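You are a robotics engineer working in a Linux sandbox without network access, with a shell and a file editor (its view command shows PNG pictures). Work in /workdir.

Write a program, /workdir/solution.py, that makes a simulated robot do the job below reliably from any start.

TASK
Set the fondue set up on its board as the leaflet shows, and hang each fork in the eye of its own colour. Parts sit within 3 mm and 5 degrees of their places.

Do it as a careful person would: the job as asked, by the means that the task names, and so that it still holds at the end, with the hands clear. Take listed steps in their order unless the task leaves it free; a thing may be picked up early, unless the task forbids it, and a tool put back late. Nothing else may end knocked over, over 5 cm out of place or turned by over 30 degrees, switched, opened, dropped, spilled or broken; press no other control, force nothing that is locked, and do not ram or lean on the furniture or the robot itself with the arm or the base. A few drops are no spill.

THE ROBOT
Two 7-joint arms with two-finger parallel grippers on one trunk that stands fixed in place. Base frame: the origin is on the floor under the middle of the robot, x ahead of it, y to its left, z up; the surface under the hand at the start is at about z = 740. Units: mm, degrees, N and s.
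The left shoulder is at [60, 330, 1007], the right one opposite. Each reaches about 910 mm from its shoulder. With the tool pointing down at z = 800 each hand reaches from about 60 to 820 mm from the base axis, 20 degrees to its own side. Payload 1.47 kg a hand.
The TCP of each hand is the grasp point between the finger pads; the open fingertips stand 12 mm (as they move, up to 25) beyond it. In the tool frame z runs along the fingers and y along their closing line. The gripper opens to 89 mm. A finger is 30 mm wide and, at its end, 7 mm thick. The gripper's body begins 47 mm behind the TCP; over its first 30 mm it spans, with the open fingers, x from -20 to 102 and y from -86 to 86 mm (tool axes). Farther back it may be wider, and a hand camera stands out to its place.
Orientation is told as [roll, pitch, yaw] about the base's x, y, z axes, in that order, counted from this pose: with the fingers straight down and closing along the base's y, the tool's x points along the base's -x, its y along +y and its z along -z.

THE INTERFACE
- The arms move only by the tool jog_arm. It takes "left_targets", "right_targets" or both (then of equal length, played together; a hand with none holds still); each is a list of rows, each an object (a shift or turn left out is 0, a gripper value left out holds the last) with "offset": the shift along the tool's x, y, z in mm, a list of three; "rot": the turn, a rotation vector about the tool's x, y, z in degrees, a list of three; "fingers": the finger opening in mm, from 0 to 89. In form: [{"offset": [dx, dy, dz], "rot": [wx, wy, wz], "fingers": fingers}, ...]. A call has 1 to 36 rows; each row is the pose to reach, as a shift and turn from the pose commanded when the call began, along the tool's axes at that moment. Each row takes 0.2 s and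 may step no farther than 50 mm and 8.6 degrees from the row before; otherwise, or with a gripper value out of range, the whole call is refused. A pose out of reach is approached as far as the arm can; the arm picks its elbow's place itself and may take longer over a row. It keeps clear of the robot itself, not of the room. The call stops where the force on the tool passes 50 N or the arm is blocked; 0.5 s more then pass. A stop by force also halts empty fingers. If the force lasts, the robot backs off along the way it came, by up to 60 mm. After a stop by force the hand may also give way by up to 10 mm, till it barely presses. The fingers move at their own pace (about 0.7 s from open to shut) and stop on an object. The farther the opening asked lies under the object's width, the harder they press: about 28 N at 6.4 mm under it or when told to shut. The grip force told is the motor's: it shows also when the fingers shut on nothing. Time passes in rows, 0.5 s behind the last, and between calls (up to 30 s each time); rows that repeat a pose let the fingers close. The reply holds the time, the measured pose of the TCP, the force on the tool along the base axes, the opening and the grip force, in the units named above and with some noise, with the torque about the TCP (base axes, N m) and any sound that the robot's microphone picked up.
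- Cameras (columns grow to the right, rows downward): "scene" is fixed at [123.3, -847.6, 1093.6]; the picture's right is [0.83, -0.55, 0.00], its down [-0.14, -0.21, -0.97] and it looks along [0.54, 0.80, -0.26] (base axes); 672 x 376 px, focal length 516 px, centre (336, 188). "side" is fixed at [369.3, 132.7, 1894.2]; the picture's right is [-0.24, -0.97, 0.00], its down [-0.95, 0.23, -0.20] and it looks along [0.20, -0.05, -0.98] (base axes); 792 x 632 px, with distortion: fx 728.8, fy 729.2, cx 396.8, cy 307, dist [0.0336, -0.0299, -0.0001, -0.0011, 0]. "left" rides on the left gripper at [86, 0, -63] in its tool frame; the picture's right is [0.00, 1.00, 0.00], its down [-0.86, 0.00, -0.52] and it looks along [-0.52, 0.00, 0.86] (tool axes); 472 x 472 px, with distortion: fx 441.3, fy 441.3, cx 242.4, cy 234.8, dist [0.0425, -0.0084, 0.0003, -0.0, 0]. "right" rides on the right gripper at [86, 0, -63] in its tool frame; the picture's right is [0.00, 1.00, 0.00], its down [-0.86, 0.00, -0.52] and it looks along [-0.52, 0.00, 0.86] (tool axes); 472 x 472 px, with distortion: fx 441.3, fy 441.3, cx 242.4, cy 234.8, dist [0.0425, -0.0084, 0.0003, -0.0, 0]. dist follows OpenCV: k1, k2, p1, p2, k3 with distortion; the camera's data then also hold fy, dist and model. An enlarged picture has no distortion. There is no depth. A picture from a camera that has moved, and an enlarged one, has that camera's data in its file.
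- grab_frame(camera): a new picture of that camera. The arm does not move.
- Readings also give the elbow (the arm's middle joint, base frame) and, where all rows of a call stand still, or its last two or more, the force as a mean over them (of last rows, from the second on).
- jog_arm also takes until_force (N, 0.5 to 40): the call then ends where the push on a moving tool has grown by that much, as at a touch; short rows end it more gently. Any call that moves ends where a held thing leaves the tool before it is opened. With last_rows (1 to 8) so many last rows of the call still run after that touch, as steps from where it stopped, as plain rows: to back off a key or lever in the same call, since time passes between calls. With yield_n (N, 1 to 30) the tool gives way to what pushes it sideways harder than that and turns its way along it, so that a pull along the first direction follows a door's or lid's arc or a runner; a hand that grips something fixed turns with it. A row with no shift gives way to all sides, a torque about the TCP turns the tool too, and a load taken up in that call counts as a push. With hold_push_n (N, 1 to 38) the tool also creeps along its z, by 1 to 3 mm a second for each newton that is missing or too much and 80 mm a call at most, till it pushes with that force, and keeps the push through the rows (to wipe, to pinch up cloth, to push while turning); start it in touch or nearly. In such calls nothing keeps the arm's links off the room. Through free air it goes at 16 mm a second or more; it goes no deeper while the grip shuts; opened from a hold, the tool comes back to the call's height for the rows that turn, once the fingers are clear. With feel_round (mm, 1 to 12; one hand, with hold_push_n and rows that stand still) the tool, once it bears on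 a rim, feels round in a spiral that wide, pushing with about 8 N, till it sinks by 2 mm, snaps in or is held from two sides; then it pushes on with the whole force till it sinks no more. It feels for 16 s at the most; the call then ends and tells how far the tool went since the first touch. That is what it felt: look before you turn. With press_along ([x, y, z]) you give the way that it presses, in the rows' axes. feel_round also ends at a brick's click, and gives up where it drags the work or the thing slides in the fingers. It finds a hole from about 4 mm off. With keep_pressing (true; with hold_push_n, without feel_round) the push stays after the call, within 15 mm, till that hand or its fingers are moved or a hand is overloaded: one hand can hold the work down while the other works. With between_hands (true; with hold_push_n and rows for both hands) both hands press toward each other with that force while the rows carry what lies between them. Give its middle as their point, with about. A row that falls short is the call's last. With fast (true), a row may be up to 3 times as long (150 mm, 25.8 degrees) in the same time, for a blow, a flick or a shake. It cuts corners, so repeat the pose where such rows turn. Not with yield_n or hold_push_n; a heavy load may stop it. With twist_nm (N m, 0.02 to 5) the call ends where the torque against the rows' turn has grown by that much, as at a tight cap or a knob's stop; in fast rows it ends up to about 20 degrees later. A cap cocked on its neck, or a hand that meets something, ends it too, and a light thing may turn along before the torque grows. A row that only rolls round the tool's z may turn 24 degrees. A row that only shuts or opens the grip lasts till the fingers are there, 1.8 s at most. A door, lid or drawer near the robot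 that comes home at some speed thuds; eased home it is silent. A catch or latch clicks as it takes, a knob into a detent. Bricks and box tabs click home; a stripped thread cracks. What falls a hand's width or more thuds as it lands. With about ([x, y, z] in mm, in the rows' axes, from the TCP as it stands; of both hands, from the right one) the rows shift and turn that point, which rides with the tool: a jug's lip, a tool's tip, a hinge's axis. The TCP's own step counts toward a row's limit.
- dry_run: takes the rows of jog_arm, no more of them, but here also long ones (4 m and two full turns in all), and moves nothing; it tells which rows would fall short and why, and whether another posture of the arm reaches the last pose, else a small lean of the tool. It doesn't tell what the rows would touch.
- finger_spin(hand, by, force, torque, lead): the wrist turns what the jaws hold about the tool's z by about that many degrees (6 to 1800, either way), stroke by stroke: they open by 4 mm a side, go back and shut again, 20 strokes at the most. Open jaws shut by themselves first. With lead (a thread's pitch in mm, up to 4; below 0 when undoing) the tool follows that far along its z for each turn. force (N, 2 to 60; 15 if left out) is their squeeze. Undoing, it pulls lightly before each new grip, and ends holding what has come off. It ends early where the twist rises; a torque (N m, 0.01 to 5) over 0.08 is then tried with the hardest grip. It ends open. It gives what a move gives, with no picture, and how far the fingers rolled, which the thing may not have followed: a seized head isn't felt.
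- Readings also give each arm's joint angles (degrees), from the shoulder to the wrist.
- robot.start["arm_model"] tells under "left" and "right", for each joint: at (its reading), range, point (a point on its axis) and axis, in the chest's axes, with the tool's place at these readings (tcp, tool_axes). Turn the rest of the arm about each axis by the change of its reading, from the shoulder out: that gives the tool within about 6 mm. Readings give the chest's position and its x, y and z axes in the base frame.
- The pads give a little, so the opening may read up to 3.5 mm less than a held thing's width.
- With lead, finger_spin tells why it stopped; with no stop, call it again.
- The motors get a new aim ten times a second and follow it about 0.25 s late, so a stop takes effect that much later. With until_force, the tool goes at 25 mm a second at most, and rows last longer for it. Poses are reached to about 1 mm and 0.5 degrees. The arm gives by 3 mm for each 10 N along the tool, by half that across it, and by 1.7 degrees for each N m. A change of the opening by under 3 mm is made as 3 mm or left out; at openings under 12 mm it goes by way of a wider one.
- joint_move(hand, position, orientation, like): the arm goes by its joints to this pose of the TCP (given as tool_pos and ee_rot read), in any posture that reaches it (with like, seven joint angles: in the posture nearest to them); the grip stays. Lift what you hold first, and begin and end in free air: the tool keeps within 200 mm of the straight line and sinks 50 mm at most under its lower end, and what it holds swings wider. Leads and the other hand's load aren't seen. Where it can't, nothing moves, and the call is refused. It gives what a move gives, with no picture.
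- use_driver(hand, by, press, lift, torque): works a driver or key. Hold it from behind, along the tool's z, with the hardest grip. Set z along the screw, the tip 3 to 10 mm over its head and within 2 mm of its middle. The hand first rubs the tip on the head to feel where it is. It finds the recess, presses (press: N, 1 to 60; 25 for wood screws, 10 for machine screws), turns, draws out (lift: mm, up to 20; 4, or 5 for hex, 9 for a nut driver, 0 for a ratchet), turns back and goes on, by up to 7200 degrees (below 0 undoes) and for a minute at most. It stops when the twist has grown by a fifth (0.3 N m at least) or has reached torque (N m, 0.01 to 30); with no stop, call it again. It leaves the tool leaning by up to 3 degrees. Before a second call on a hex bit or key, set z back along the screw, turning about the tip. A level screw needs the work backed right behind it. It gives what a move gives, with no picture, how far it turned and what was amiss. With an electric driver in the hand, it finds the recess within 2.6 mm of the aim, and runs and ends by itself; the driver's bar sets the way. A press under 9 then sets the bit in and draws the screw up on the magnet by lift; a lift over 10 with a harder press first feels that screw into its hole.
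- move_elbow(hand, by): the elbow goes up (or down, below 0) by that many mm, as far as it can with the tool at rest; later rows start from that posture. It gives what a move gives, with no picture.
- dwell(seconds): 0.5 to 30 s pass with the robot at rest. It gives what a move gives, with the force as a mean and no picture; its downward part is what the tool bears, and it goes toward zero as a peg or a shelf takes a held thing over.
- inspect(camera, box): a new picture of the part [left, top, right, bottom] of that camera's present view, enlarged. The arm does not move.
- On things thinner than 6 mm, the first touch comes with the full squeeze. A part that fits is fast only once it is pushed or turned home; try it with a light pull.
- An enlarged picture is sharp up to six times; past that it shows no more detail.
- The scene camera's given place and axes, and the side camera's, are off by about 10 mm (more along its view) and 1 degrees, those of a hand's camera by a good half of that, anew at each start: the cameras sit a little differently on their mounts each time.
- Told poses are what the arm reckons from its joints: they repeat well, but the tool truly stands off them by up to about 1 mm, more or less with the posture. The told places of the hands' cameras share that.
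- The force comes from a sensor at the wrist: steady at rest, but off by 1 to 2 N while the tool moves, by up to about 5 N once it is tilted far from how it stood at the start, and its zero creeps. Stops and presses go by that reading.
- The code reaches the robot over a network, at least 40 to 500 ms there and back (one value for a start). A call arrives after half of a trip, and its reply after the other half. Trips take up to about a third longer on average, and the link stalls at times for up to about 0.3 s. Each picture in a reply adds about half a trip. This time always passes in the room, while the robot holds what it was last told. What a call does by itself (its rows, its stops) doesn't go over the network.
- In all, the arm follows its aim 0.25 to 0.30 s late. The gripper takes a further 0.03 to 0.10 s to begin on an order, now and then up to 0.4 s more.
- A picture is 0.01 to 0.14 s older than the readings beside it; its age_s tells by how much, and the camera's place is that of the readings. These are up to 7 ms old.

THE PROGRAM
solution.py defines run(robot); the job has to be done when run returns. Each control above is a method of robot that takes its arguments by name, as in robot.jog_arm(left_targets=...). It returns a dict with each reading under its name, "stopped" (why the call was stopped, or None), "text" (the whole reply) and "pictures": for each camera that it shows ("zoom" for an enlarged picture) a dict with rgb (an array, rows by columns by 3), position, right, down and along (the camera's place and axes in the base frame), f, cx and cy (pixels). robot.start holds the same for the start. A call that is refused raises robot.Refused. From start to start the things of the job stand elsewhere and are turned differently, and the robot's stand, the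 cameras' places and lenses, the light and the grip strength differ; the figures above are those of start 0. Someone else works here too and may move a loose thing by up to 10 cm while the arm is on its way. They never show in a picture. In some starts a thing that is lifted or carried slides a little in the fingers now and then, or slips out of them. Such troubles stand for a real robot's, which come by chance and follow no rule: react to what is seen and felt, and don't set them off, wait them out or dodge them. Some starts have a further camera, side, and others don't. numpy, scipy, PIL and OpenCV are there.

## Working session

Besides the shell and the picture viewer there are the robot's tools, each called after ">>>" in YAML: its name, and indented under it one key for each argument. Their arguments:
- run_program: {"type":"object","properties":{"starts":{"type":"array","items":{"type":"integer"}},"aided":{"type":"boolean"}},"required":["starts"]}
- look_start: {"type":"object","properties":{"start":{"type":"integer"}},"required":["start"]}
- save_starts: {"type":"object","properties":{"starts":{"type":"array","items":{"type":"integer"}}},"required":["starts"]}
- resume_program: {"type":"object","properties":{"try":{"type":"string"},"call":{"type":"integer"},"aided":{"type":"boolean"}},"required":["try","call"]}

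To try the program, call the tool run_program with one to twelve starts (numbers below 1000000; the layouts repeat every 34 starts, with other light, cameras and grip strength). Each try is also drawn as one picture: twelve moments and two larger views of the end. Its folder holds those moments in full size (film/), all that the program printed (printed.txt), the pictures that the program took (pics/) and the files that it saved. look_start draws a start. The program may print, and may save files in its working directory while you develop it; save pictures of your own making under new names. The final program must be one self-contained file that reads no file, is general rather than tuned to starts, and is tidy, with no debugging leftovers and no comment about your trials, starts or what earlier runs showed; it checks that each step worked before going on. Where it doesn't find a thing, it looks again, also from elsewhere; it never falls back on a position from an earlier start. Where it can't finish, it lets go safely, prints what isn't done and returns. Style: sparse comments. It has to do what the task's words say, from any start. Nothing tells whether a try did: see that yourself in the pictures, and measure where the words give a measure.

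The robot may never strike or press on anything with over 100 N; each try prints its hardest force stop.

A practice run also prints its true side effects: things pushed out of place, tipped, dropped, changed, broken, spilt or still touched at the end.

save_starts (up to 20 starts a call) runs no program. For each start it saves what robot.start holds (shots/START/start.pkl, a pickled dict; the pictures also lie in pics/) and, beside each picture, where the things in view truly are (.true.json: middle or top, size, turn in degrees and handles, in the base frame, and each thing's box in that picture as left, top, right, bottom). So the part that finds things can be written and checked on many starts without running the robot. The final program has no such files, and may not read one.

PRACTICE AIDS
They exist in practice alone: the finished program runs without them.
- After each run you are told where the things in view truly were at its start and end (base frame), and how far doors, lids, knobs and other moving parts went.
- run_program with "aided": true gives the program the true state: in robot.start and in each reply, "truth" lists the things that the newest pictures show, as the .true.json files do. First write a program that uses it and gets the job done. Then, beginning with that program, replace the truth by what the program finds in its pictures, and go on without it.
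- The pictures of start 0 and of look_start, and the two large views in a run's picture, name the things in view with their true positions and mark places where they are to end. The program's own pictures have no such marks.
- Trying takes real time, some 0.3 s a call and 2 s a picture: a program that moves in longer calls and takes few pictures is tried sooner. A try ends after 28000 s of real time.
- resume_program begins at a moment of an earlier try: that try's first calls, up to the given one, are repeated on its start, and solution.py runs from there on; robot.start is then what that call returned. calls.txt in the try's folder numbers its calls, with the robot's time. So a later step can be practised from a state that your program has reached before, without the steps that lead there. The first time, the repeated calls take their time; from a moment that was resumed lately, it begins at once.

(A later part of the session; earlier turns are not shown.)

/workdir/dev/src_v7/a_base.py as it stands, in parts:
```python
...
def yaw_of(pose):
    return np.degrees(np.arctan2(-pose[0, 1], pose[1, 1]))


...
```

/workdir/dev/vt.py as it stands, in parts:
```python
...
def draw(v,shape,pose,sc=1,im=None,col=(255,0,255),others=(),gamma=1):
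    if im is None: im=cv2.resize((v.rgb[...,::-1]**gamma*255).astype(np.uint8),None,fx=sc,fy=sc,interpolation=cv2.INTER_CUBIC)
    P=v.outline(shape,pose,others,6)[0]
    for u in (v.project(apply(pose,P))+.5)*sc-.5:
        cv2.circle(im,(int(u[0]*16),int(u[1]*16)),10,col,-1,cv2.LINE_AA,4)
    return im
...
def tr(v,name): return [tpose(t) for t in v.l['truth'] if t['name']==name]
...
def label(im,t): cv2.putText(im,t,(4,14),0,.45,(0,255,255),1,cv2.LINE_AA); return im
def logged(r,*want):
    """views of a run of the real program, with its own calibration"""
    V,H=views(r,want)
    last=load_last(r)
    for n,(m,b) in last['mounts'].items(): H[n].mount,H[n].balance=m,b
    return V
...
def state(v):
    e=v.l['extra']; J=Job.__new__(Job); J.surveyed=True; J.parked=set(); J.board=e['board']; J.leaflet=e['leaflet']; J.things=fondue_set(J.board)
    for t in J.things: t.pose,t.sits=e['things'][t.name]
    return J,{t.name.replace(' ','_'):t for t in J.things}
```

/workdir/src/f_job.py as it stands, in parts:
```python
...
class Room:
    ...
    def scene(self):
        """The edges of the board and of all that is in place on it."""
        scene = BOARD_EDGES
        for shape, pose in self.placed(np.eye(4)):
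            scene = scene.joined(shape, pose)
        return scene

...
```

>>> run_program:
  starts: [112,113,114,115,116,117]
  aided: true

```text
start 112: the program ran to its end; ended at 816 s after 497 calls; force stops 0; side effects: none; picture: runs/032_start112/film.png
truly, at the start (base frame, mm): fondue board middle [646.0, -56.0, 812.0], turned -86.0 degrees; stove leg middle [744.0, -264.0, 785.0], turned -100.0 degrees; stove leg middle [737.0, -303.0, 785.0], turned -100.0 degrees; stove leg middle [730.0, -342.0, 785.0], turned -100.0 degrees; burner bowl middle [466.0, 13.0, 753.0], turned -169.0 degrees; fuel tin middle [441.0, -193.0, 756.0], turned -3.0 degrees; burner cover middle [471.0, -105.0, 747.0], turned 101.0 degrees; burner snuffer middle [702.0, -457.0, 752.0], turned -148.0 degrees; stove ring middle [500.0, 214.0, 756.0], turned -81.0 degrees; fondue pot middle [592.0, 414.0, 775.0], turned -70.0 degrees; splash guard middle [735.0, 211.0, 753.0], turned -105.0 degrees; red fondue fork middle [511.0, -372.0, 761.0], turned -105.0 degrees; yellow fondue fork middle [538.0, -274.0, 761.0], turned -105.0 degrees; green fondue fork middle [493.0, -438.0, 761.0], turned -105.0 degrees; blue fondue fork middle [520.0, -339.0, 761.0], turned -105.0 degrees; white fondue fork middle [529.0, -306.0, 761.0], turned -105.0 degrees
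truly, at the end (base frame, mm): fondue board middle [646.0, -56.0, 812.0], turned -86.0 degrees; stove leg middle [614.0, -49.0, 800.0], turned -138.0 degrees; stove leg middle [703.0, 10.0, 800.0], turned -134.0 degrees; stove leg middle [606.0, 58.0, 800.0], turned -64.0 degrees; burner bowl middle [641.0, 5.0, 773.0], turned -167.0 degrees; fuel tin middle [642.0, 6.0, 780.0], turned 21.0 degrees; burner cover middle [642.0, 6.0, 793.0], turned 58.0 degrees; burner snuffer middle [642.0, 6.0, 806.0], turned -167.0 degrees; stove ring middle [651.0, 7.0, 834.0], turned -86.0 degrees; fondue pot middle [610.0, 4.0, 864.0], turned -86.0 degrees; splash guard middle [642.0, 6.0, 901.0], turned -124.0 degrees; red fondue fork middle [655.0, -191.0, 862.0], turned 103.0 degrees; yellow fondue fork middle [685.0, -171.0, 862.0], turned 119.0 degrees; green fondue fork middle [683.0, -136.0, 862.0], turned 122.0 degrees; blue fondue fork middle [650.0, -119.0, 862.0], turned 124.0 degrees; white fondue fork middle [620.0, -139.0, 862.0], turned 124.0 degrees
[67]   SETBACK look burner_bowl in pick: the fingers met something 13 mm short of it 
[81]   found burner bowl loose rel [ -66.1 -126.6  -20. ] lean 0.0 yaw 86.1 err[-0.4  0.1 -0. ] 
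[334]   SETBACK look green_fork in pick: the right hand fell short by 65 mm and 1 degr 
[347]   found green fork loose rel [ 270.  -263.3 -159. ] lean 90.0 yaw 70.8 err[ 0.6  0.1 -0. ] 
The fondue set is up.
rss 501 time 816

start 113: the program ran to its end; ended at 2531 s after 1506 calls; force stops 0; side effects: none; picture: runs/032_start113/film.png
truly, at the start (base frame, mm): fondue board middle [628.0, -60.0, 812.0], turned -89.0 degrees; stove leg middle [722.0, -296.0, 785.0], turned -101.0 degrees; stove leg middle [715.0, -336.0, 785.0], turned -101.0 degrees; stove leg middle [707.0, -375.0, 785.0], turned -101.0 degrees; burner bowl middle [458.0, -14.0, 753.0], turned -163.0 degrees; fuel tin middle [490.0, -103.0, 756.0], turned 72.0 degrees; burner cover middle [394.0, -172.0, 747.0], turned 74.0 degrees; burner snuffer middle [684.0, -521.0, 752.0], turned -49.0 degrees; stove ring middle [440.0, 201.0, 756.0], turned -95.0 degrees; fondue pot middle [675.0, 440.0, 775.0], turned -96.0 degrees; splash guard middle [648.0, 203.0, 753.0], turned 98.0 degrees; red fondue fork middle [467.0, -376.0, 761.0], turned -105.0 degrees; yellow fondue fork middle [494.0, -278.0, 761.0], turned -105.0 degrees; green fondue fork middle [450.0, -442.0, 761.0], turned -105.0 degrees; blue fondue fork middle [476.0, -344.0, 761.0], turned -105.0 degrees; white fondue fork middle [485.0, -311.0, 761.0], turned -105.0 degrees
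truly, at the end (base frame, mm): fondue board middle [628.0, -60.0, 812.0], turned -89.0 degrees; stove leg middle [596.0, -52.0, 800.0], turned 16.0 degrees; stove leg middle [594.0, 55.0, 800.0], turned -64.0 degrees; stove leg middle [688.0, 4.0, 800.0], turned -69.0 degrees; burner bowl middle [626.0, 3.0, 773.0], turned -152.0 degrees; fuel tin middle [627.0, 2.0, 780.0], turned 87.0 degrees; burner cover middle [627.0, 2.0, 793.0], turned 101.0 degrees; burner snuffer middle [627.0, 4.0, 806.0], turned 28.0 degrees; stove ring middle [636.0, 3.0, 834.0], turned -89.0 degrees; fondue pot middle [597.0, 0.0, 864.0], turned -88.0 degrees; splash guard middle [627.0, 2.0, 901.0], turned 80.0 degrees; red fondue fork middle [630.0, -195.0, 862.0], turned 88.0 degrees; yellow fondue fork middle [661.0, -177.0, 862.0], turned 119.0 degrees; green fondue fork middle [661.0, -141.0, 862.0], turned 122.0 degrees; blue fondue fork middle [629.0, -124.0, 862.0], turned 94.0 degrees; white fondue fork middle [600.0, -144.0, 862.0], turned 109.0 degrees
 ] 
[356]    [stopped] left the tool moved [23. -7. 84.] gap 0.0
[357]   SETBACK look green_fork in transfer: slip 
[371]   found green fork loose rel [ 282.4 -274.9 -159. ] lean 90.0 yaw 74.6 err[-0.3 -1.1  0. ] 
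[574]   SETBACK after white_fork in find_board: the board is not to be seen 0.08/0.49 0.09/0.66 0.53/0.79 0.24/0.45 0.26/0.77 0.31/0.79
[636]   SETBACK after white_fork in find_board: the board is not to be seen 0.25/0.68 0.12/0.76 0.53/0.82 0.24/0.49 0.27/0.77 0.29/0.79
[698]   SETBACK after white_fork in find_board: the board is not to be seen 0.07/0.53 0.11/0.77 0.48/0.81 0.24/0.49 0.26/0.80 0.30/0.79
[760]   SETBACK after white_fork in find_board: the board is not to be seen 0.25/0.69 0.13/0.78 0.48/0.83 0.25/0.53 0.27/0.76 0.29/0.79
[822]   SETBACK after white_fork in find_board: the board is not to be seen 0.07/0.64 0.12/0.79 0.46/0.83 0.25/0.54 0.27/0.77 0.30/0.78
[884]   SETBACK after white_fork in find_board: the board is not to be seen 0.08/0.68 0.11/0.65 0.53/0.79 0.24/0.54 0.27/0.78 0.30/0.78
[946]   SETBACK after white_fork in find_board: the board is not to be seen 0.25/0.68 0.10/0.67 0.48/0.77 0.24/0.53 0.26/0.77 0.29/0.78
[1008]   SETBACK after white_fork in find_board: the board is not to be seen 0.26/0.71 0.09/0.64 0.50/0.81 0.24/0.55 0.27/0.76 0.31/0.79
[1070]   SETBACK after white_fork in find_board: the board is not to be seen 0.12/0.70 0.11/0.76 0.49/0.83 0.25/0.51 0.26/0.77 0.31/0.79
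[1132]   SETBACK after white_fork in find_board: the board is not to be seen 0.08/0.53 0.11/0.76 0.53/0.82 0.24/0.49 0.27/0.78 0.23/0.79
[1194]   SETBACK after white_fork in find_board: the board is not to be seen 0.25/0.68 0.13/0.76 0.49/0.81 0.23/0.50 0.27/0.78 0.30/0.78
[1256]   SETBACK after white_fork in find_board: the board is not to be seen 0.26/0.68 0.09/0.69 0.49/0.81 0.25/0.52 0.27/0.80 0.30/0.78
[1318]   SETBACK after white_fork in find_board: the board is not to be seen 0.05/0.61 0.14/0.82 0.49/0.80 0.25/0.50 0.27/0.81 0.30/0.78
[1380]   SETBACK after white_fork in find_board: the board is not to be seen 0.26/0.69 0.11/0.77 0.49/0.81 0.26/0.54 0.26/0.78 0.29/0.79
[1442]   SETBACK after white_fork in find_board: the board is not to be seen 0.08/0.48 0.13/0.78 0.49/0.80 0.25/0.48 0.26/0.79 0.30/0.78
[1504]   SETBACK after white_fork in find_board: the board is not to be seen 0.25/0.70 0.10/0.62 0.53/0.80 0.24/0.55 0.26/0.77 0.31/0.78
The purple fork is not in place: the board is not to be seen
Not done: purple fork
rss 495 time 2531

start 114: the program ran to its end; ended at 884 s after 511 calls; force stops 0; side effects: none; picture: runs/032_start114/film.png
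truly, at the start (base frame, mm): fondue board middle [660.0, 50.0, 812.0], turned -90.0 degrees; stove leg middle [703.0, -191.0, 785.0], turned -88.0 degrees; stove leg middle [704.0, -231.0, 785.0], turned -88.0 degrees; stove leg middle [705.0, -271.0, 785.0], turned -88.0 degrees; burner bowl middle [494.0, 113.0, 753.0], turned 41.0 degrees; fuel tin middle [482.0, 14.0, 756.0], turned -123.0 degrees; burner cover middle [513.0, -89.0, 747.0], turned -169.0 degrees; burner snuffer middle [866.0, -232.0, 752.0], turned 147.0 degrees; stove ring middle [492.0, 298.0, 756.0], turned -77.0 degrees; fondue pot middle [561.0, 507.0, 775.0], turned 123.0 degrees; splash guard middle [669.0, 314.0, 753.0], turned -90.0 degrees; red fondue fork middle [479.0, -296.0, 761.0], turned -92.0 degrees; yellow fondue fork middle [483.0, -194.0, 761.0], turned -92.0 degrees; green fondue fork middle [477.0, -364.0, 761.0], turned -92.0 degrees; blue fondue fork middle [481.0, -262.0, 761.0], turned -92.0 degrees; white fondue fork middle [482.0, -228.0, 761.0], turned -92.0 degrees
truly, at the end (base frame, mm): fondue board middle [660.0, 50.0, 812.0], turned -90.0 degrees; stove leg middle [722.0, 112.0, 800.0], turned -37.0 degrees; stove leg middle [629.0, 166.0, 800.0], turned -56.0 degrees; stove leg middle [629.0, 59.0, 800.0], turned -92.0 degrees; burner bowl middle [659.0, 112.0, 773.0], turned 48.0 degrees; fuel tin middle [660.0, 111.0, 780.0], turned -104.0 degrees; burner cover middle [661.0, 112.0, 793.0], turned -146.0 degrees; burner snuffer middle [660.0, 112.0, 806.0], turned 176.0 degrees; stove ring middle [670.0, 112.0, 834.0], turned -90.0 degrees; fondue pot middle [629.0, 111.0, 864.0], turned -90.0 degrees; splash guard middle [661.0, 112.0, 901.0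], turned -109.0 degrees; red fondue fork middle [660.0, -86.0, 862.0], turned 97.0 degrees; yellow fondue fork middle [691.0, -69.0, 862.0], turned 127.0 degrees; green fondue fork middle [691.0, -32.0, 862.0], turned 130.0 degrees; blue fondue fork middle [661.0, -14.0, 862.0], turned 103.0 degrees; white fondue fork middle [630.0, -32.0, 862.0], turned 133.0 degrees
[428]    [stopped] left the tool moved [ 90. 107. 221.] gap 0.0
[429]   SETBACK look purple_fork in transfer: slip 
[444]   found purple fork loose rel [ 122.9  -29.3 -173.5] lean 90.0 yaw 3.4  
[462]   set down purple fork [ 610.  -390.   746.5] lean 90
[475]   found purple fork loose rel [ 321.2  -15.8 -172.4] lean 87.6 yaw 89.8  
The fondue set is up.
rss 504 time 884

start 115: the program ran to its end; ended at 798 s after 458 calls; force stops 0; side effects: none; picture: runs/032_start115/film.png
truly, at the start (base frame, mm): fondue board middle [660.0, -50.0, 812.0], turned -90.0 degrees; stove leg middle [757.0, -279.0, 785.0], turned -100.0 degrees; stove leg middle [750.0, -318.0, 785.0], turned -100.0 degrees; stove leg middle [742.0, -357.0, 785.0], turned -100.0 degrees; burner bowl middle [464.0, 79.0, 753.0], turned -122.0 degrees; fuel tin middle [528.0, -197.0, 756.0], turned 92.0 degrees; burner cover middle [435.0, -153.0, 747.0], turned 155.0 degrees; burner snuffer middle [605.0, -509.0, 752.0], turned -169.0 degrees; stove ring middle [529.0, 233.0, 756.0], turned -90.0 degrees; fondue pot middle [833.0, 451.0, 775.0], turned 155.0 degrees; splash guard middle [711.0, 204.0, 753.0], turned -91.0 degrees; red fondue fork middle [578.0, -366.0, 761.0], turned -85.0 degrees; yellow fondue fork middle [569.0, -265.0, 761.0], turned -85.0 degrees; green fondue fork middle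 [583.0, -434.0, 761.0], turned -85.0 degrees; blue fondue fork middle [575.0, -332.0, 761.0], turned -85.0 degrees; white fondue fork middle [572.0, -299.0, 761.0], turned -85.0 degrees
truly, at the end (base frame, mm): fondue board middle [660.0, -50.0, 812.0], turned -90.0 degrees; stove leg middle [722.0, 12.0, 800.0], turned -17.0 degrees; stove leg middle [629.0, -41.0, 800.0], turned -134.0 degrees; stove leg middle [629.0, 66.0, 800.0], turned -63.0 degrees; fuel tin middle [661.0, 12.0, 780.0], turned 83.0 degrees; burner cover middle [661.0, 12.0, 793.0], turned 148.0 degrees; burner snuffer middle [661.0, 12.0, 806.0], turned -121.0 degrees; stove ring middle [670.0, 12.0, 834.0], turned -90.0 degrees; fondue pot middle [630.0, 12.0, 865.0], turned -89.0 degrees; splash guard middle [660.0, 12.0, 901.0], turned -108.0 degrees; red fondue fork middle [660.0, -186.0, 862.0], turned 103.0 degrees; yellow fondue fork middle [692.0, -169.0, 862.0], turned 119.0 degrees; green fondue fork middle [692.0, -131.0, 862.0], turned 92.0 degrees; blue fondue fork middle [660.0, -115.0, 862.0], turned 110.0 degrees; white fondue fork middle [630.0, -132.0, 862.0], turned 94.0 degrees; purple fondue fork middle [629.0, -167.0, 862.0], turned 91.0 degrees
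[239]   set down pot [640. 420. 740.] lean 0
[251]   found pot loose rel [  25.4 -411.1  -90. ] lean 0.0 yaw -105.3 err[-0.6 -0.  -0. ] 
The fondue set is up.
rss 491 time 798

start 116: the program ran to its end; ended at 756 s after 426 calls; force stops 0; side effects: none; picture: runs/032_start116/film.png
truly, at the start (base frame, mm): fondue board middle [635.0, 48.0, 812.0], turned -92.0 degrees; stove leg middle [702.0, -168.0, 785.0], turned -94.0 degrees; stove leg middle [700.0, -208.0, 785.0], turned -94.0 degrees; stove leg middle [697.0, -248.0, 785.0], turned -94.0 degrees; burner bowl middle [448.0, 98.0, 753.0], turned 0.0 degrees; fuel tin middle [452.0, -85.0, 756.0], turned 172.0 degrees; burner cover middle [435.0, -5.0, 747.0], turned 106.0 degrees; burner snuffer middle [830.0, -361.0, 752.0], turned -180.0 degrees; stove ring middle [446.0, 313.0, 756.0], turned -84.0 degrees; fondue pot middle [754.0, 519.0, 775.0], turned 75.0 degrees; splash guard middle [649.0, 297.0, 753.0], turned -92.0 degrees; red fondue fork middle [511.0, -264.0, 761.0], turned -66.0 degrees; yellow fondue fork middle [470.0, -171.0, 761.0], turned -66.0 degrees; green fondue fork middle [539.0, -326.0, 761.0], turned -66.0 degrees; blue fondue fork middle [497.0, -233.0, 761.0], turned -66.0 degrees; white fondue fork middle [484.0, -202.0, 761.0], turned -66.0 degrees
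truly, at the end (base frame, mm): fondue board middle [635.0, 48.0, 812.0], turned -92.0 degrees; stove leg middle [700.0, 108.0, 800.0], turned -134.0 degrees; stove leg middle [609.0, 165.0, 800.0], turned -93.0 degrees; stove leg middle [605.0, 57.0, 800.0], turned -126.0 degrees; burner bowl middle [637.0, 110.0, 773.0], turned 10.0 degrees; fuel tin middle [638.0, 109.0, 780.0], turned -162.0 degrees; burner cover middle [638.0, 109.0, 793.0], turned 97.0 degrees; burner snuffer middle [638.0, 110.0, 806.0], turned -140.0 degrees; stove ring middle [647.0, 110.0, 834.0], turned -92.0 degrees; fondue pot middle [607.0, 110.0, 864.0], turned -92.0 degrees; splash guard middle [638.0, 110.0, 901.0], turned -50.0 degrees; red fondue fork middle [631.0, -88.0, 862.0], turned 98.0 degrees; yellow fondue fork middle [662.0, -71.0, 862.0], turned 86.0 degrees; green fondue fork middle [663.0, -35.0, 862.0], turned 101.0 degrees; blue fondue fork middle [633.0, -16.0, 862.0], turned 44.0 degrees; white fondue fork middle [601.0, -33.0, 862.0], turned 56.0 degrees
The fondue set is up.
rss 495 time 756

start 117: the program ran to its end; ended at 889 s after 440 calls; force stops 0; side effects: none; picture: runs/032_start117/film.png
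truly, at the start (base frame, mm): fondue board middle [715.0, -54.0, 812.0], turned -91.0 degrees; stove leg middle [762.0, -259.0, 785.0], turned -96.0 degrees; stove leg middle [757.0, -299.0, 785.0], turned -96.0 degrees; stove leg middle [753.0, -339.0, 785.0], turned -96.0 degrees; burner bowl middle [469.0, 19.0, 753.0], turned -21.0 degrees; fuel tin middle [571.0, -64.0, 756.0], turned -8.0 degrees; burner cover middle [543.0, -142.0, 747.0], turned 72.0 degrees; burner snuffer middle [671.0, -503.0, 752.0], turned 179.0 degrees; stove ring middle [518.0, 151.0, 756.0], turned -85.0 degrees; fondue pot middle [661.0, 451.0, 775.0], turned -56.0 degrees; splash guard middle [727.0, 231.0, 753.0], turned -73.0 degrees; red fondue fork middle [566.0, -366.0, 761.0], turned -72.0 degrees; yellow fondue fork middle [535.0, -268.0, 761.0], turned -72.0 degrees; green fondue fork middle [586.0, -430.0, 761.0], turned -72.0 degrees; blue fondue fork middle [555.0, -333.0, 761.0], turned -72.0 degrees; white fondue fork middle [545.0, -301.0, 761.0], turned -72.0 degrees
truly, at the end (base frame, mm): fondue board middle [716.0, -54.0, 812.0], turned -91.0 degrees; stove leg middle [684.0, -44.0, 800.0], turned -137.0 degrees; stove leg middle [686.0, 63.0, 800.0], turned -97.0 degrees; stove leg middle [778.0, 7.0, 800.0], turned -71.0 degrees; burner bowl middle [717.0, 8.0, 773.0], turned -10.0 degrees; fuel tin middle [717.0, 7.0, 780.0], turned 3.0 degrees; burner cover middle [718.0, 8.0, 793.0], turned 90.0 degrees; burner snuffer middle [717.0, 9.0, 806.0], turned -138.0 degrees; stove ring middle [726.0, 9.0, 834.0], turned -91.0 degrees; fondue pot middle [685.0, 8.0, 865.0], turned -91.0 degrees; splash guard middle [717.0, 8.0, 902.0], turned -91.0 degrees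; red fondue fork middle [713.0, -191.0, 862.0], turned 87.0 degrees; yellow fondue fork middle [745.0, -173.0, 862.0], turned 88.0 degrees; green fondue fork middle [746.0, -136.0, 862.0], turned 91.0 degrees; blue fondue fork middle [715.0, -119.0, 862.0], turned 93.0 degrees; white fondue fork middle [684.0, -136.0, 862.0], turned 93.0 degrees
The fondue set is up.
rss 499 time 889
```

```bash
cd /workdir; grep -n "" runs/032_start113/out.txt | sed -n '95,150p' | cut -c1-220; sed -n 1,22p runs/032_start112/out.txt | cut -c1-220
```

```text
95:[323 632s] splash guard left tilt 10 margin 30
96:[328 639s]   confirm 0.79/0.89 err[-0.2  0.1  0. ]
97:[330 642s]   confirm 0.73/0.92 err[-0.4  0.1  0. ]
98:[333 648s]   picked gap 78.4 force 27.5
99:[336 655s]   sight 0.66/0.80 0.66/0.80 0.80/1.00 held moved [-0.   0.1  1.4  0.   0.5 -0. ]  board [0.4 0.3] -0.4 err[-0.8  0.4  0. ]
100:[338 658s]   sight 0.61/0.76 0.61/0.76 0.59/1.00 held moved [ 0.   0.1 -0.  -0.1  0.3  0. ]  board [0.2 0.3] -0.4 err[-1.   0.3  0. ]
101:[340 664s]   lower 0.7 [0.1, 0.1, 0.3]
102:[343 667s]   verify splash guard True 0.86/1.00 0.77/0.85 0.77/0.85 [ 0.4  0.4 -0. ] err[-0.3 -0.4  1. ]
103:[343 667s] green fork right tilt 30 margin 14
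104:[350 681s]   confirm 0.77/1.00 err[2.3 0.5 0. ]
105:[352 683s]   confirm 0.71/1.00 err[3.6 0.3 0. ]
106:[355 690s]   picked gap 12.9 force 28.1
107:[356 691s]    [stopped] left the tool moved [23. -7. 84.] gap 0.0
108:[357 693s]   SETBACK look green_fork in transfer: slip 
109:[371 718s]   examine green fork 6 [ 391. -426.  747.] e0.65 p1.00 lean 90 err[-0.3 -1.1  0. ] 
110:[371 718s]   found green fork loose rel [ 282.4 -274.9 -159. ] lean 90.0 yaw 74.6 err[-0.3 -1.1  0. ] 
111:[371 718s] green fork right tilt 30 margin 16
112:[377 732s]   confirm 0.75/0.98 err[2.3 0.3 0. ]
113:[379 734s]   confirm 0.73/1.00 err[3.7 0.2 0. ]
114:[382 740s]   picked gap 12.9 force 28.0
115:[391 751s]   sight 0.79/1.00 0.74/1.00 0.64/1.00 held moved [ 1.1  0.   0.1 -0.4 -0.1  0.2]  board [0.1 2.4] 0.5 err[0.1 2.2 0. ]
116:[394 756s]   sight 0.77/1.00 0.74/1.00 0.78/1.00 held moved [-0.  -0.  -0.1  0.   0.   0. ]  board [0.7 1.8] 0.5 err[0.7 1.5 0. ]
117:[398 772s]   lower 0.1 [1.1, -0.3, -1.4]
118:[401 775s]   verify green fork True 0.63/1.00 0.60/1.00 0.60/1.00 [0.4 0.4 0. ] err[-0.2 -0.7 58. ]
119:[401 775s] yellow fork right tilt 30 margin 26
120:[405 783s]   confirm 0.70/0.98 err[-0.2  0.2  0. ]
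121:[407 785s]   confirm 0.72/1.00 err[ 1.5 -0.2  0. ]
122:[410 792s]   picked gap 12.9 force 28.1
123:[414 798s]   sight 0.81/1.00 0.65/1.00 0.65/1.00 held moved [ 1.1  0.1 -0.2  0.2 -0.1  0.1]  board [-0.2  0.5] 0.4 err[-0.5  0.4  0. ]
124:[417 803s]   sight 0.81/1.00 0.65/1.00 0.72/1.00 held moved [ 0.1 -0.   0.1 -0.   0.   0. ]  board [ 1.  -0.1] 0.4 err[ 0.7 -0.3  0. ]
125:[421 818s]   lower 0.7 [1.0, -0.5, -1.2]
126:[424 822s]   verify yellow fork True 0.56/1.00 0.63/1.00 0.63/1.00 [ 0.3 -1.   0. ] err[-0.9 -0.7 58. ]
127:[424 822s] blue fork right tilt 38 margin 25
128:[429 830s]   confirm 0.67/1.00 err[4.1 2.1 0. ]
129:[431 832s]   confirm 0.65/1.00 err[6.  1.5 0. ]
130:[434 839s]   picked gap 12.9 force 27.8
131:[446 850s]   sight 0.75/1.00 0.62/1.00 0.71/1.00 held moved [ 1.5 -0.   3.4 -0.4 -0.   0.1]  board [0.3 1. ] 0.6 err[ 0.5  1.1 -0. ]
132:[449 855s]   sight 0.73/1.00 0.61/1.00 0.87/1.00 held moved [ 0.  -0.  -0.  -0.  -0.1 -0. ]  board [0.5 0.5] 0.6 err[0.7 0.5 0. ]
133:[453 871s]   lower 0.2 [0.7, 0.0, -0.9]
134:[456 874s]   verify blue fork True 0.72/1.00 0.51/1.00 0.54/1.00 [ 0.2 -0.2 -0. ] err[-0.4 -0.2 58. ]
135:[456 874s] red fork right tilt 34 margin 27
136:[460 881s]   confirm 0.68/1.00 err[4.1 0.3 0. ]
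137:[462 883s]   confirm 0.67/1.00 err[ 4.7 -0.1  0. ]
138:[465 890s]   picked gap 12.9 force 27.9
139:[475 900s]   sight 0.73/1.00 0.62/1.00 0.66/1.00 held moved [ 1.2  0.   2.  -0.2  0.   0.1]  board [0.7 1.6] 0.7 err[0.  1.6 0. ]
140:[478 905s]   sight 0.77/1.00 0.66/1.00 0.75/1.00 held moved [-0.1  0.  -0.3 -0.  -0.1 -0.1]  board [1.2 0.5] 0.7 err[0.5 0.5 0. ]
141:[482 921s]   lower 0.2 [1.1, -0.6, -0.9]
142:[485 924s]   verify red fork True 0.60/1.00 0.60/1.00 0.65/1.00 [-0.2 -0.3 -0. ] err[-0.  -0.7 58. ]
143:[485 924s] white fork right tilt 30 margin 18
144:[489 930s]   confirm 0.77/1.00 err[3.  2.5 0. ]
145:[491 932s]   confirm 0.74/0.91 err[4.7 2.  0. ]
146:[494 939s]   picked gap 12.9 force 27.8
147:[500 946s]   sight 0.76/1.00 0.62/1.00 0.61/1.00 held moved [ 2.6 -0.   1.9 -0.1 -0.3  0.1]  board [ 0.1 -0.1] 0.1 err[3.9 2.3 0. ]
148:[503 950s]   sight 0.76/1.00 0.63/1.00 0.60/1.00 held moved [-0.  0. -0.  0.  0. -0.]  board [-1.9 -1. ] 0.1 err[1.9 1.4 0. ]
149:[508 968s]   lower 3.0 [0.6, -0.8, -1.0]
150:[511 971s]   verify white fork True 0.53/1.00 0.60/1.00 0.59/1.00 [0.8 1.8 0. ] err[ 3.6  2.7 58. ]
[26 35s] board found [ 655.9 -152.3  740. ] -87.7 err[ 2.9  3.5 -0. ] 0.67/1.00 0.61/1.00
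[41 62s] mount right [ 3.   1.2 -8.7 -0.2 -0.3 -0.3] err[-0.3 -0.5 -0. ] 0.86/1.00 0.87/1.00 0.77/1.00 0.84/1.00 0.89/0.96
[59 92s] mount left [ -2.1 -10.1   4.6  -0.   -0.2   0.4] err[-0.6 -0.  -0. ] 0.89/1.00 0.83/1.00 0.80/1.00 0.74/1.00 0.84/1.00 0.86/0.99
[59 92s] brink [np.float64(384.0) leaflet [ 857.1 -150.3] missing [] 
[59 92s] burner bowl left tilt 0 margin 29
[63 122s]   confirm 0.84/0.82 err[ 0.1 -0.4  0. ]
[65 124s]   confirm 0.84/0.79 err[ 0.  -0.4  0. ]
[67 127s]   SETBACK look burner_bowl in pick: the fingers met something 13 mm short of it 
[81 150s]   examine burner bowl 3 [511.  63. 748.] e0.98 p0.96 lean 0 err[-0.4  0.1 -0. ] 
[81 150s]   found burner bowl loose rel [ -66.1 -126.6  -20. ] lean 0.0 yaw 86.1 err[-0.4  0.1 -0. ] 
[81 150s] burner bowl left tilt 0 margin 30
[87 160s]   confirm 0.86/0.61 err[-0.6 -0.2 -0. ]
[89 162s]   confirm 0.86/0.60 err[-1. -0.  0.]
[92 168s]   picked gap 56.7 force 28.1
[94 171s]   sight 0.80/0.76 0.82/0.69 0.49/1.00 held moved [-0.2 -0.   0.8 -0.2  0.2  0. ]  board [-1.  -0.2] 0.2 err[-1.1 -0.2  0. ]
[96 173s]   sight 0.73/0.75 0.72/0.74 0.24/1.00 held moved [ 0.2 -0.   0.3 -0.1  0.1  0. ]  board [-1.  -0.2] 0.2 err[-1.1 -0.2  0. ]
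[98 177s]   lower 1.1 [-0.2, -0.1, 0.7]
[101 180s]   verify burner bowl True 0.66/1.00 0.79/0.64 0.80/0.65 [0.5 0.  0. ] err[0.4 0.3 0. ]
[101 180s] fuel tin left tilt 10 margin 30
[106 188s]   confirm 0.88/0.98 err[-0.5  0.5  0. ]
[108 190s]   confirm 0.87/0.93 err[-0.5  0.9  0. ]
[111 196s]   picked gap 46.7 force 27.6
```

View /workdir/runs/032_start113/film.png

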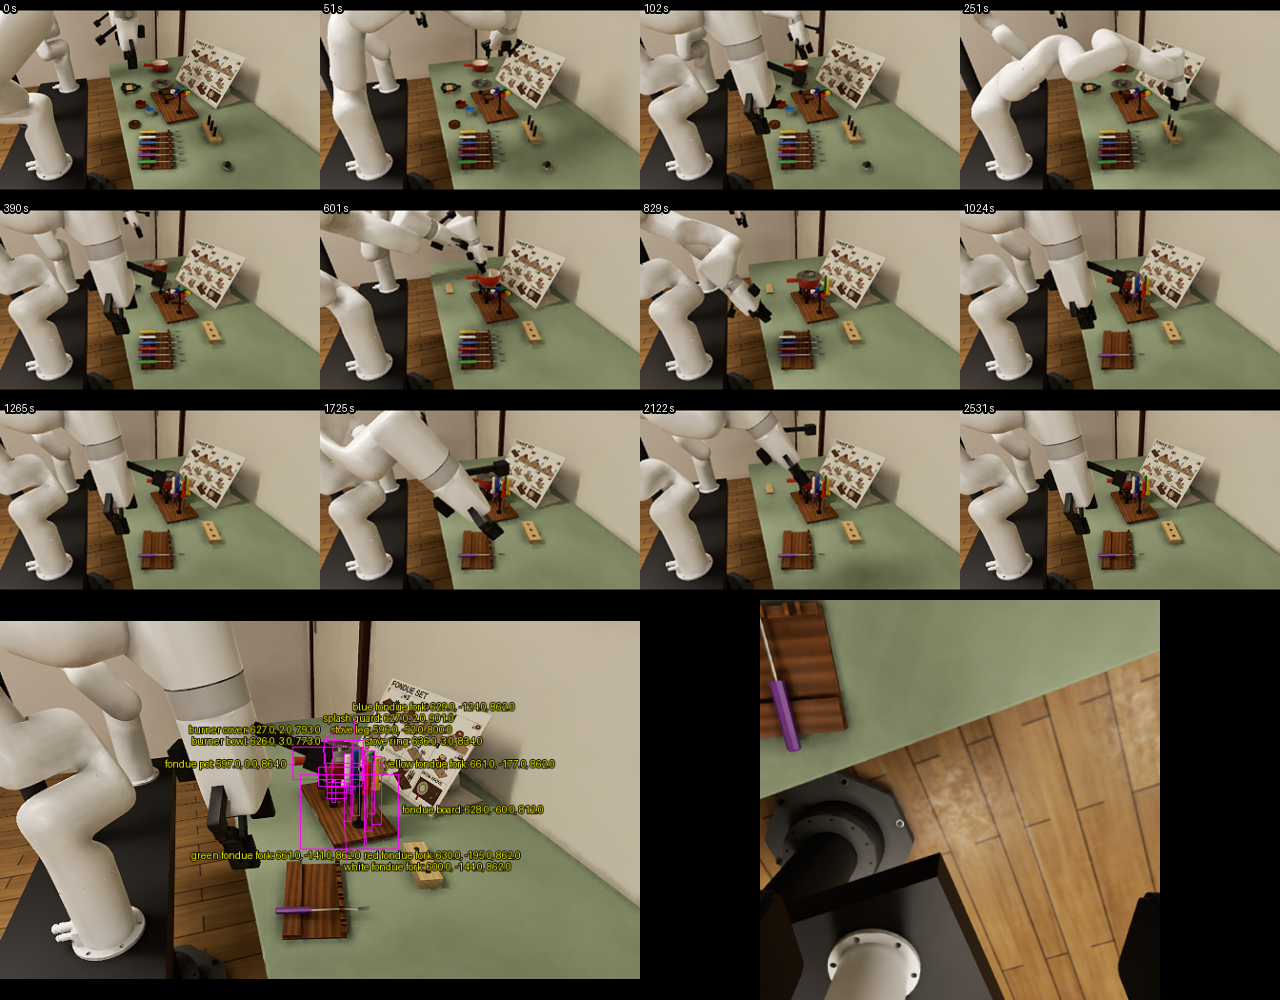

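```bash
cd /workdir/dev; grep -n "" ../runs/032_start113/out.txt | sed -n '150,156p' | cut -c1-220; cat > b1.py <<'E'
from vt import *
V=[v for v in logged('../runs/032_start113') if 495<v.l['call']<575]
print([(v.l['call'],v.tag) for v in V])
ims=[]
J,T=state(V[0]); B0=J.board.copy(); print('board',B0[:3,3],yaw_of(B0))
for v in V[:8]:
    P=tr(v,'fondue board'); 
    J,T=state(v); sc=J.scene()
    print(v.l['call'],v.tag,v.size,'state board',J.board[:3,3],yaw_of(J.board),'true',P and (P[0][:3,3],yaw_of(P[0])))
    im=draw(v,sc,J.board,480/v.size[0]); ims.append(label(cv2.resize(im,(480,480)),'%d %s'%(v.l['call'],v.tag)))
while len(ims)%4: ims.append(0*ims[0])
cv2.imwrite('m.png',np.vstack([np.hstack(ims[i:i+4]) for i in range(0,len(ims),4)]))
E
OMP_NUM_THREADS=1 python b1.py
```

```text
150:[511 971s]   verify white fork True 0.53/1.00 0.60/1.00 0.59/1.00 [0.8 1.8 0. ] err[ 3.6  2.7 58. ]
151:[574 1070s]   SETBACK after white_fork in find_board: the board is not to be seen 0.08/0.49 0.09/0.66 0.53/0.79 0.24/0.45 0.26/0.77 0.31/0.79
152:[636 1166s]   SETBACK after white_fork in find_board: the board is not to be seen 0.25/0.68 0.12/0.76 0.53/0.82 0.24/0.49 0.27/0.77 0.29/0.79
153:[698 1260s]   SETBACK after white_fork in find_board: the board is not to be seen 0.07/0.53 0.11/0.77 0.48/0.81 0.24/0.49 0.26/0.80 0.30/0.79
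154:[760 1358s]   SETBACK after white_fork in find_board: the board is not to be seen 0.25/0.69 0.13/0.78 0.48/0.83 0.25/0.53 0.27/0.76 0.29/0.79
155:[822 1455s]   SETBACK after white_fork in find_board: the board is not to be seen 0.07/0.64 0.12/0.79 0.46/0.83 0.25/0.54 0.27/0.77 0.30/0.78
156:[884 1554s]   SETBACK after white_fork in find_board: the board is not to be seen 0.08/0.68 0.11/0.65 0.53/0.79 0.24/0.54 0.27/0.78 0.30/0.78
[(499, 'sight white_fork'), (500, 'sight white_fork'), (502, 'hover white_fork'), (503, 'hover white_fork'), (511, 'after white_fork'), (517, 'after white_fork'), (520, 'after white_fork'), (523, 'after white_fork'), (526, 'after white_fork'), (529, 'after white_fork'), (532, 'after white_fork'), (535, 'after white_fork'), (538, 'after white_fork'), (541, 'after white_fork'), (544, 'after white_fork'), (550, 'after white_fork'), (553, 'after white_fork'), (556, 'after white_fork'), (559, 'after white_fork'), (562, 'after white_fork'), (565, 'after white_fork'), (568, 'after white_fork'), (571, 'after white_fork'), (574, 'after white_fork')]
board [ 629.56 -159.94  740.  ] -88.85268381739765
499 sight white_fork [472. 472.] state board [ 629.56 -159.94  740.  ] -88.85268381739765 true (array([ 629.75, -159.98,  740.  ]), np.float64(-89.0))
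500 sight white_fork [472. 472.] state board [ 629.56 -159.94  740.  ] -88.85268381739765 true (array([ 629.75, -159.98,  740.  ]), np.float64(-89.0))
502 hover white_fork [472. 472.] state board [ 633.5  -157.62  740.  ] -88.25034791788494 true (array([ 629.75, -159.98,  740.  ]), np.float64(-89.0))
503 hover white_fork [472. 472.] state board [ 633.5  -157.62  740.  ] -88.25034791788494 true (array([ 629.75, -159.98,  740.  ]), np.float64(-89.0))
511 after white_fork [472. 472.] state board [ 633.5  -157.62  740.  ] -88.25034791788494 true (array([ 629.75, -159.98,  740.  ]), np.float64(-89.0))
517 after white_fork [472. 472.] state board [ 633.5  -157.62  740.  ] -88.25034791788494 true (array([ 629.75, -159.98,  740.  ]), np.float64(-89.0))
520 after white_fork [472. 472.] state board [ 633.5  -157.62  740.  ] -88.25034791788494 true (array([ 629.75, -159.98,  740.  ]), np.float64(-89.0))
523 after white_fork [472. 472.] state board [ 633.5  -157.62  740.  ] -88.25034791788494 true (array([ 629.75, -159.98,  740.  ]), np.float64(-89.0))
```

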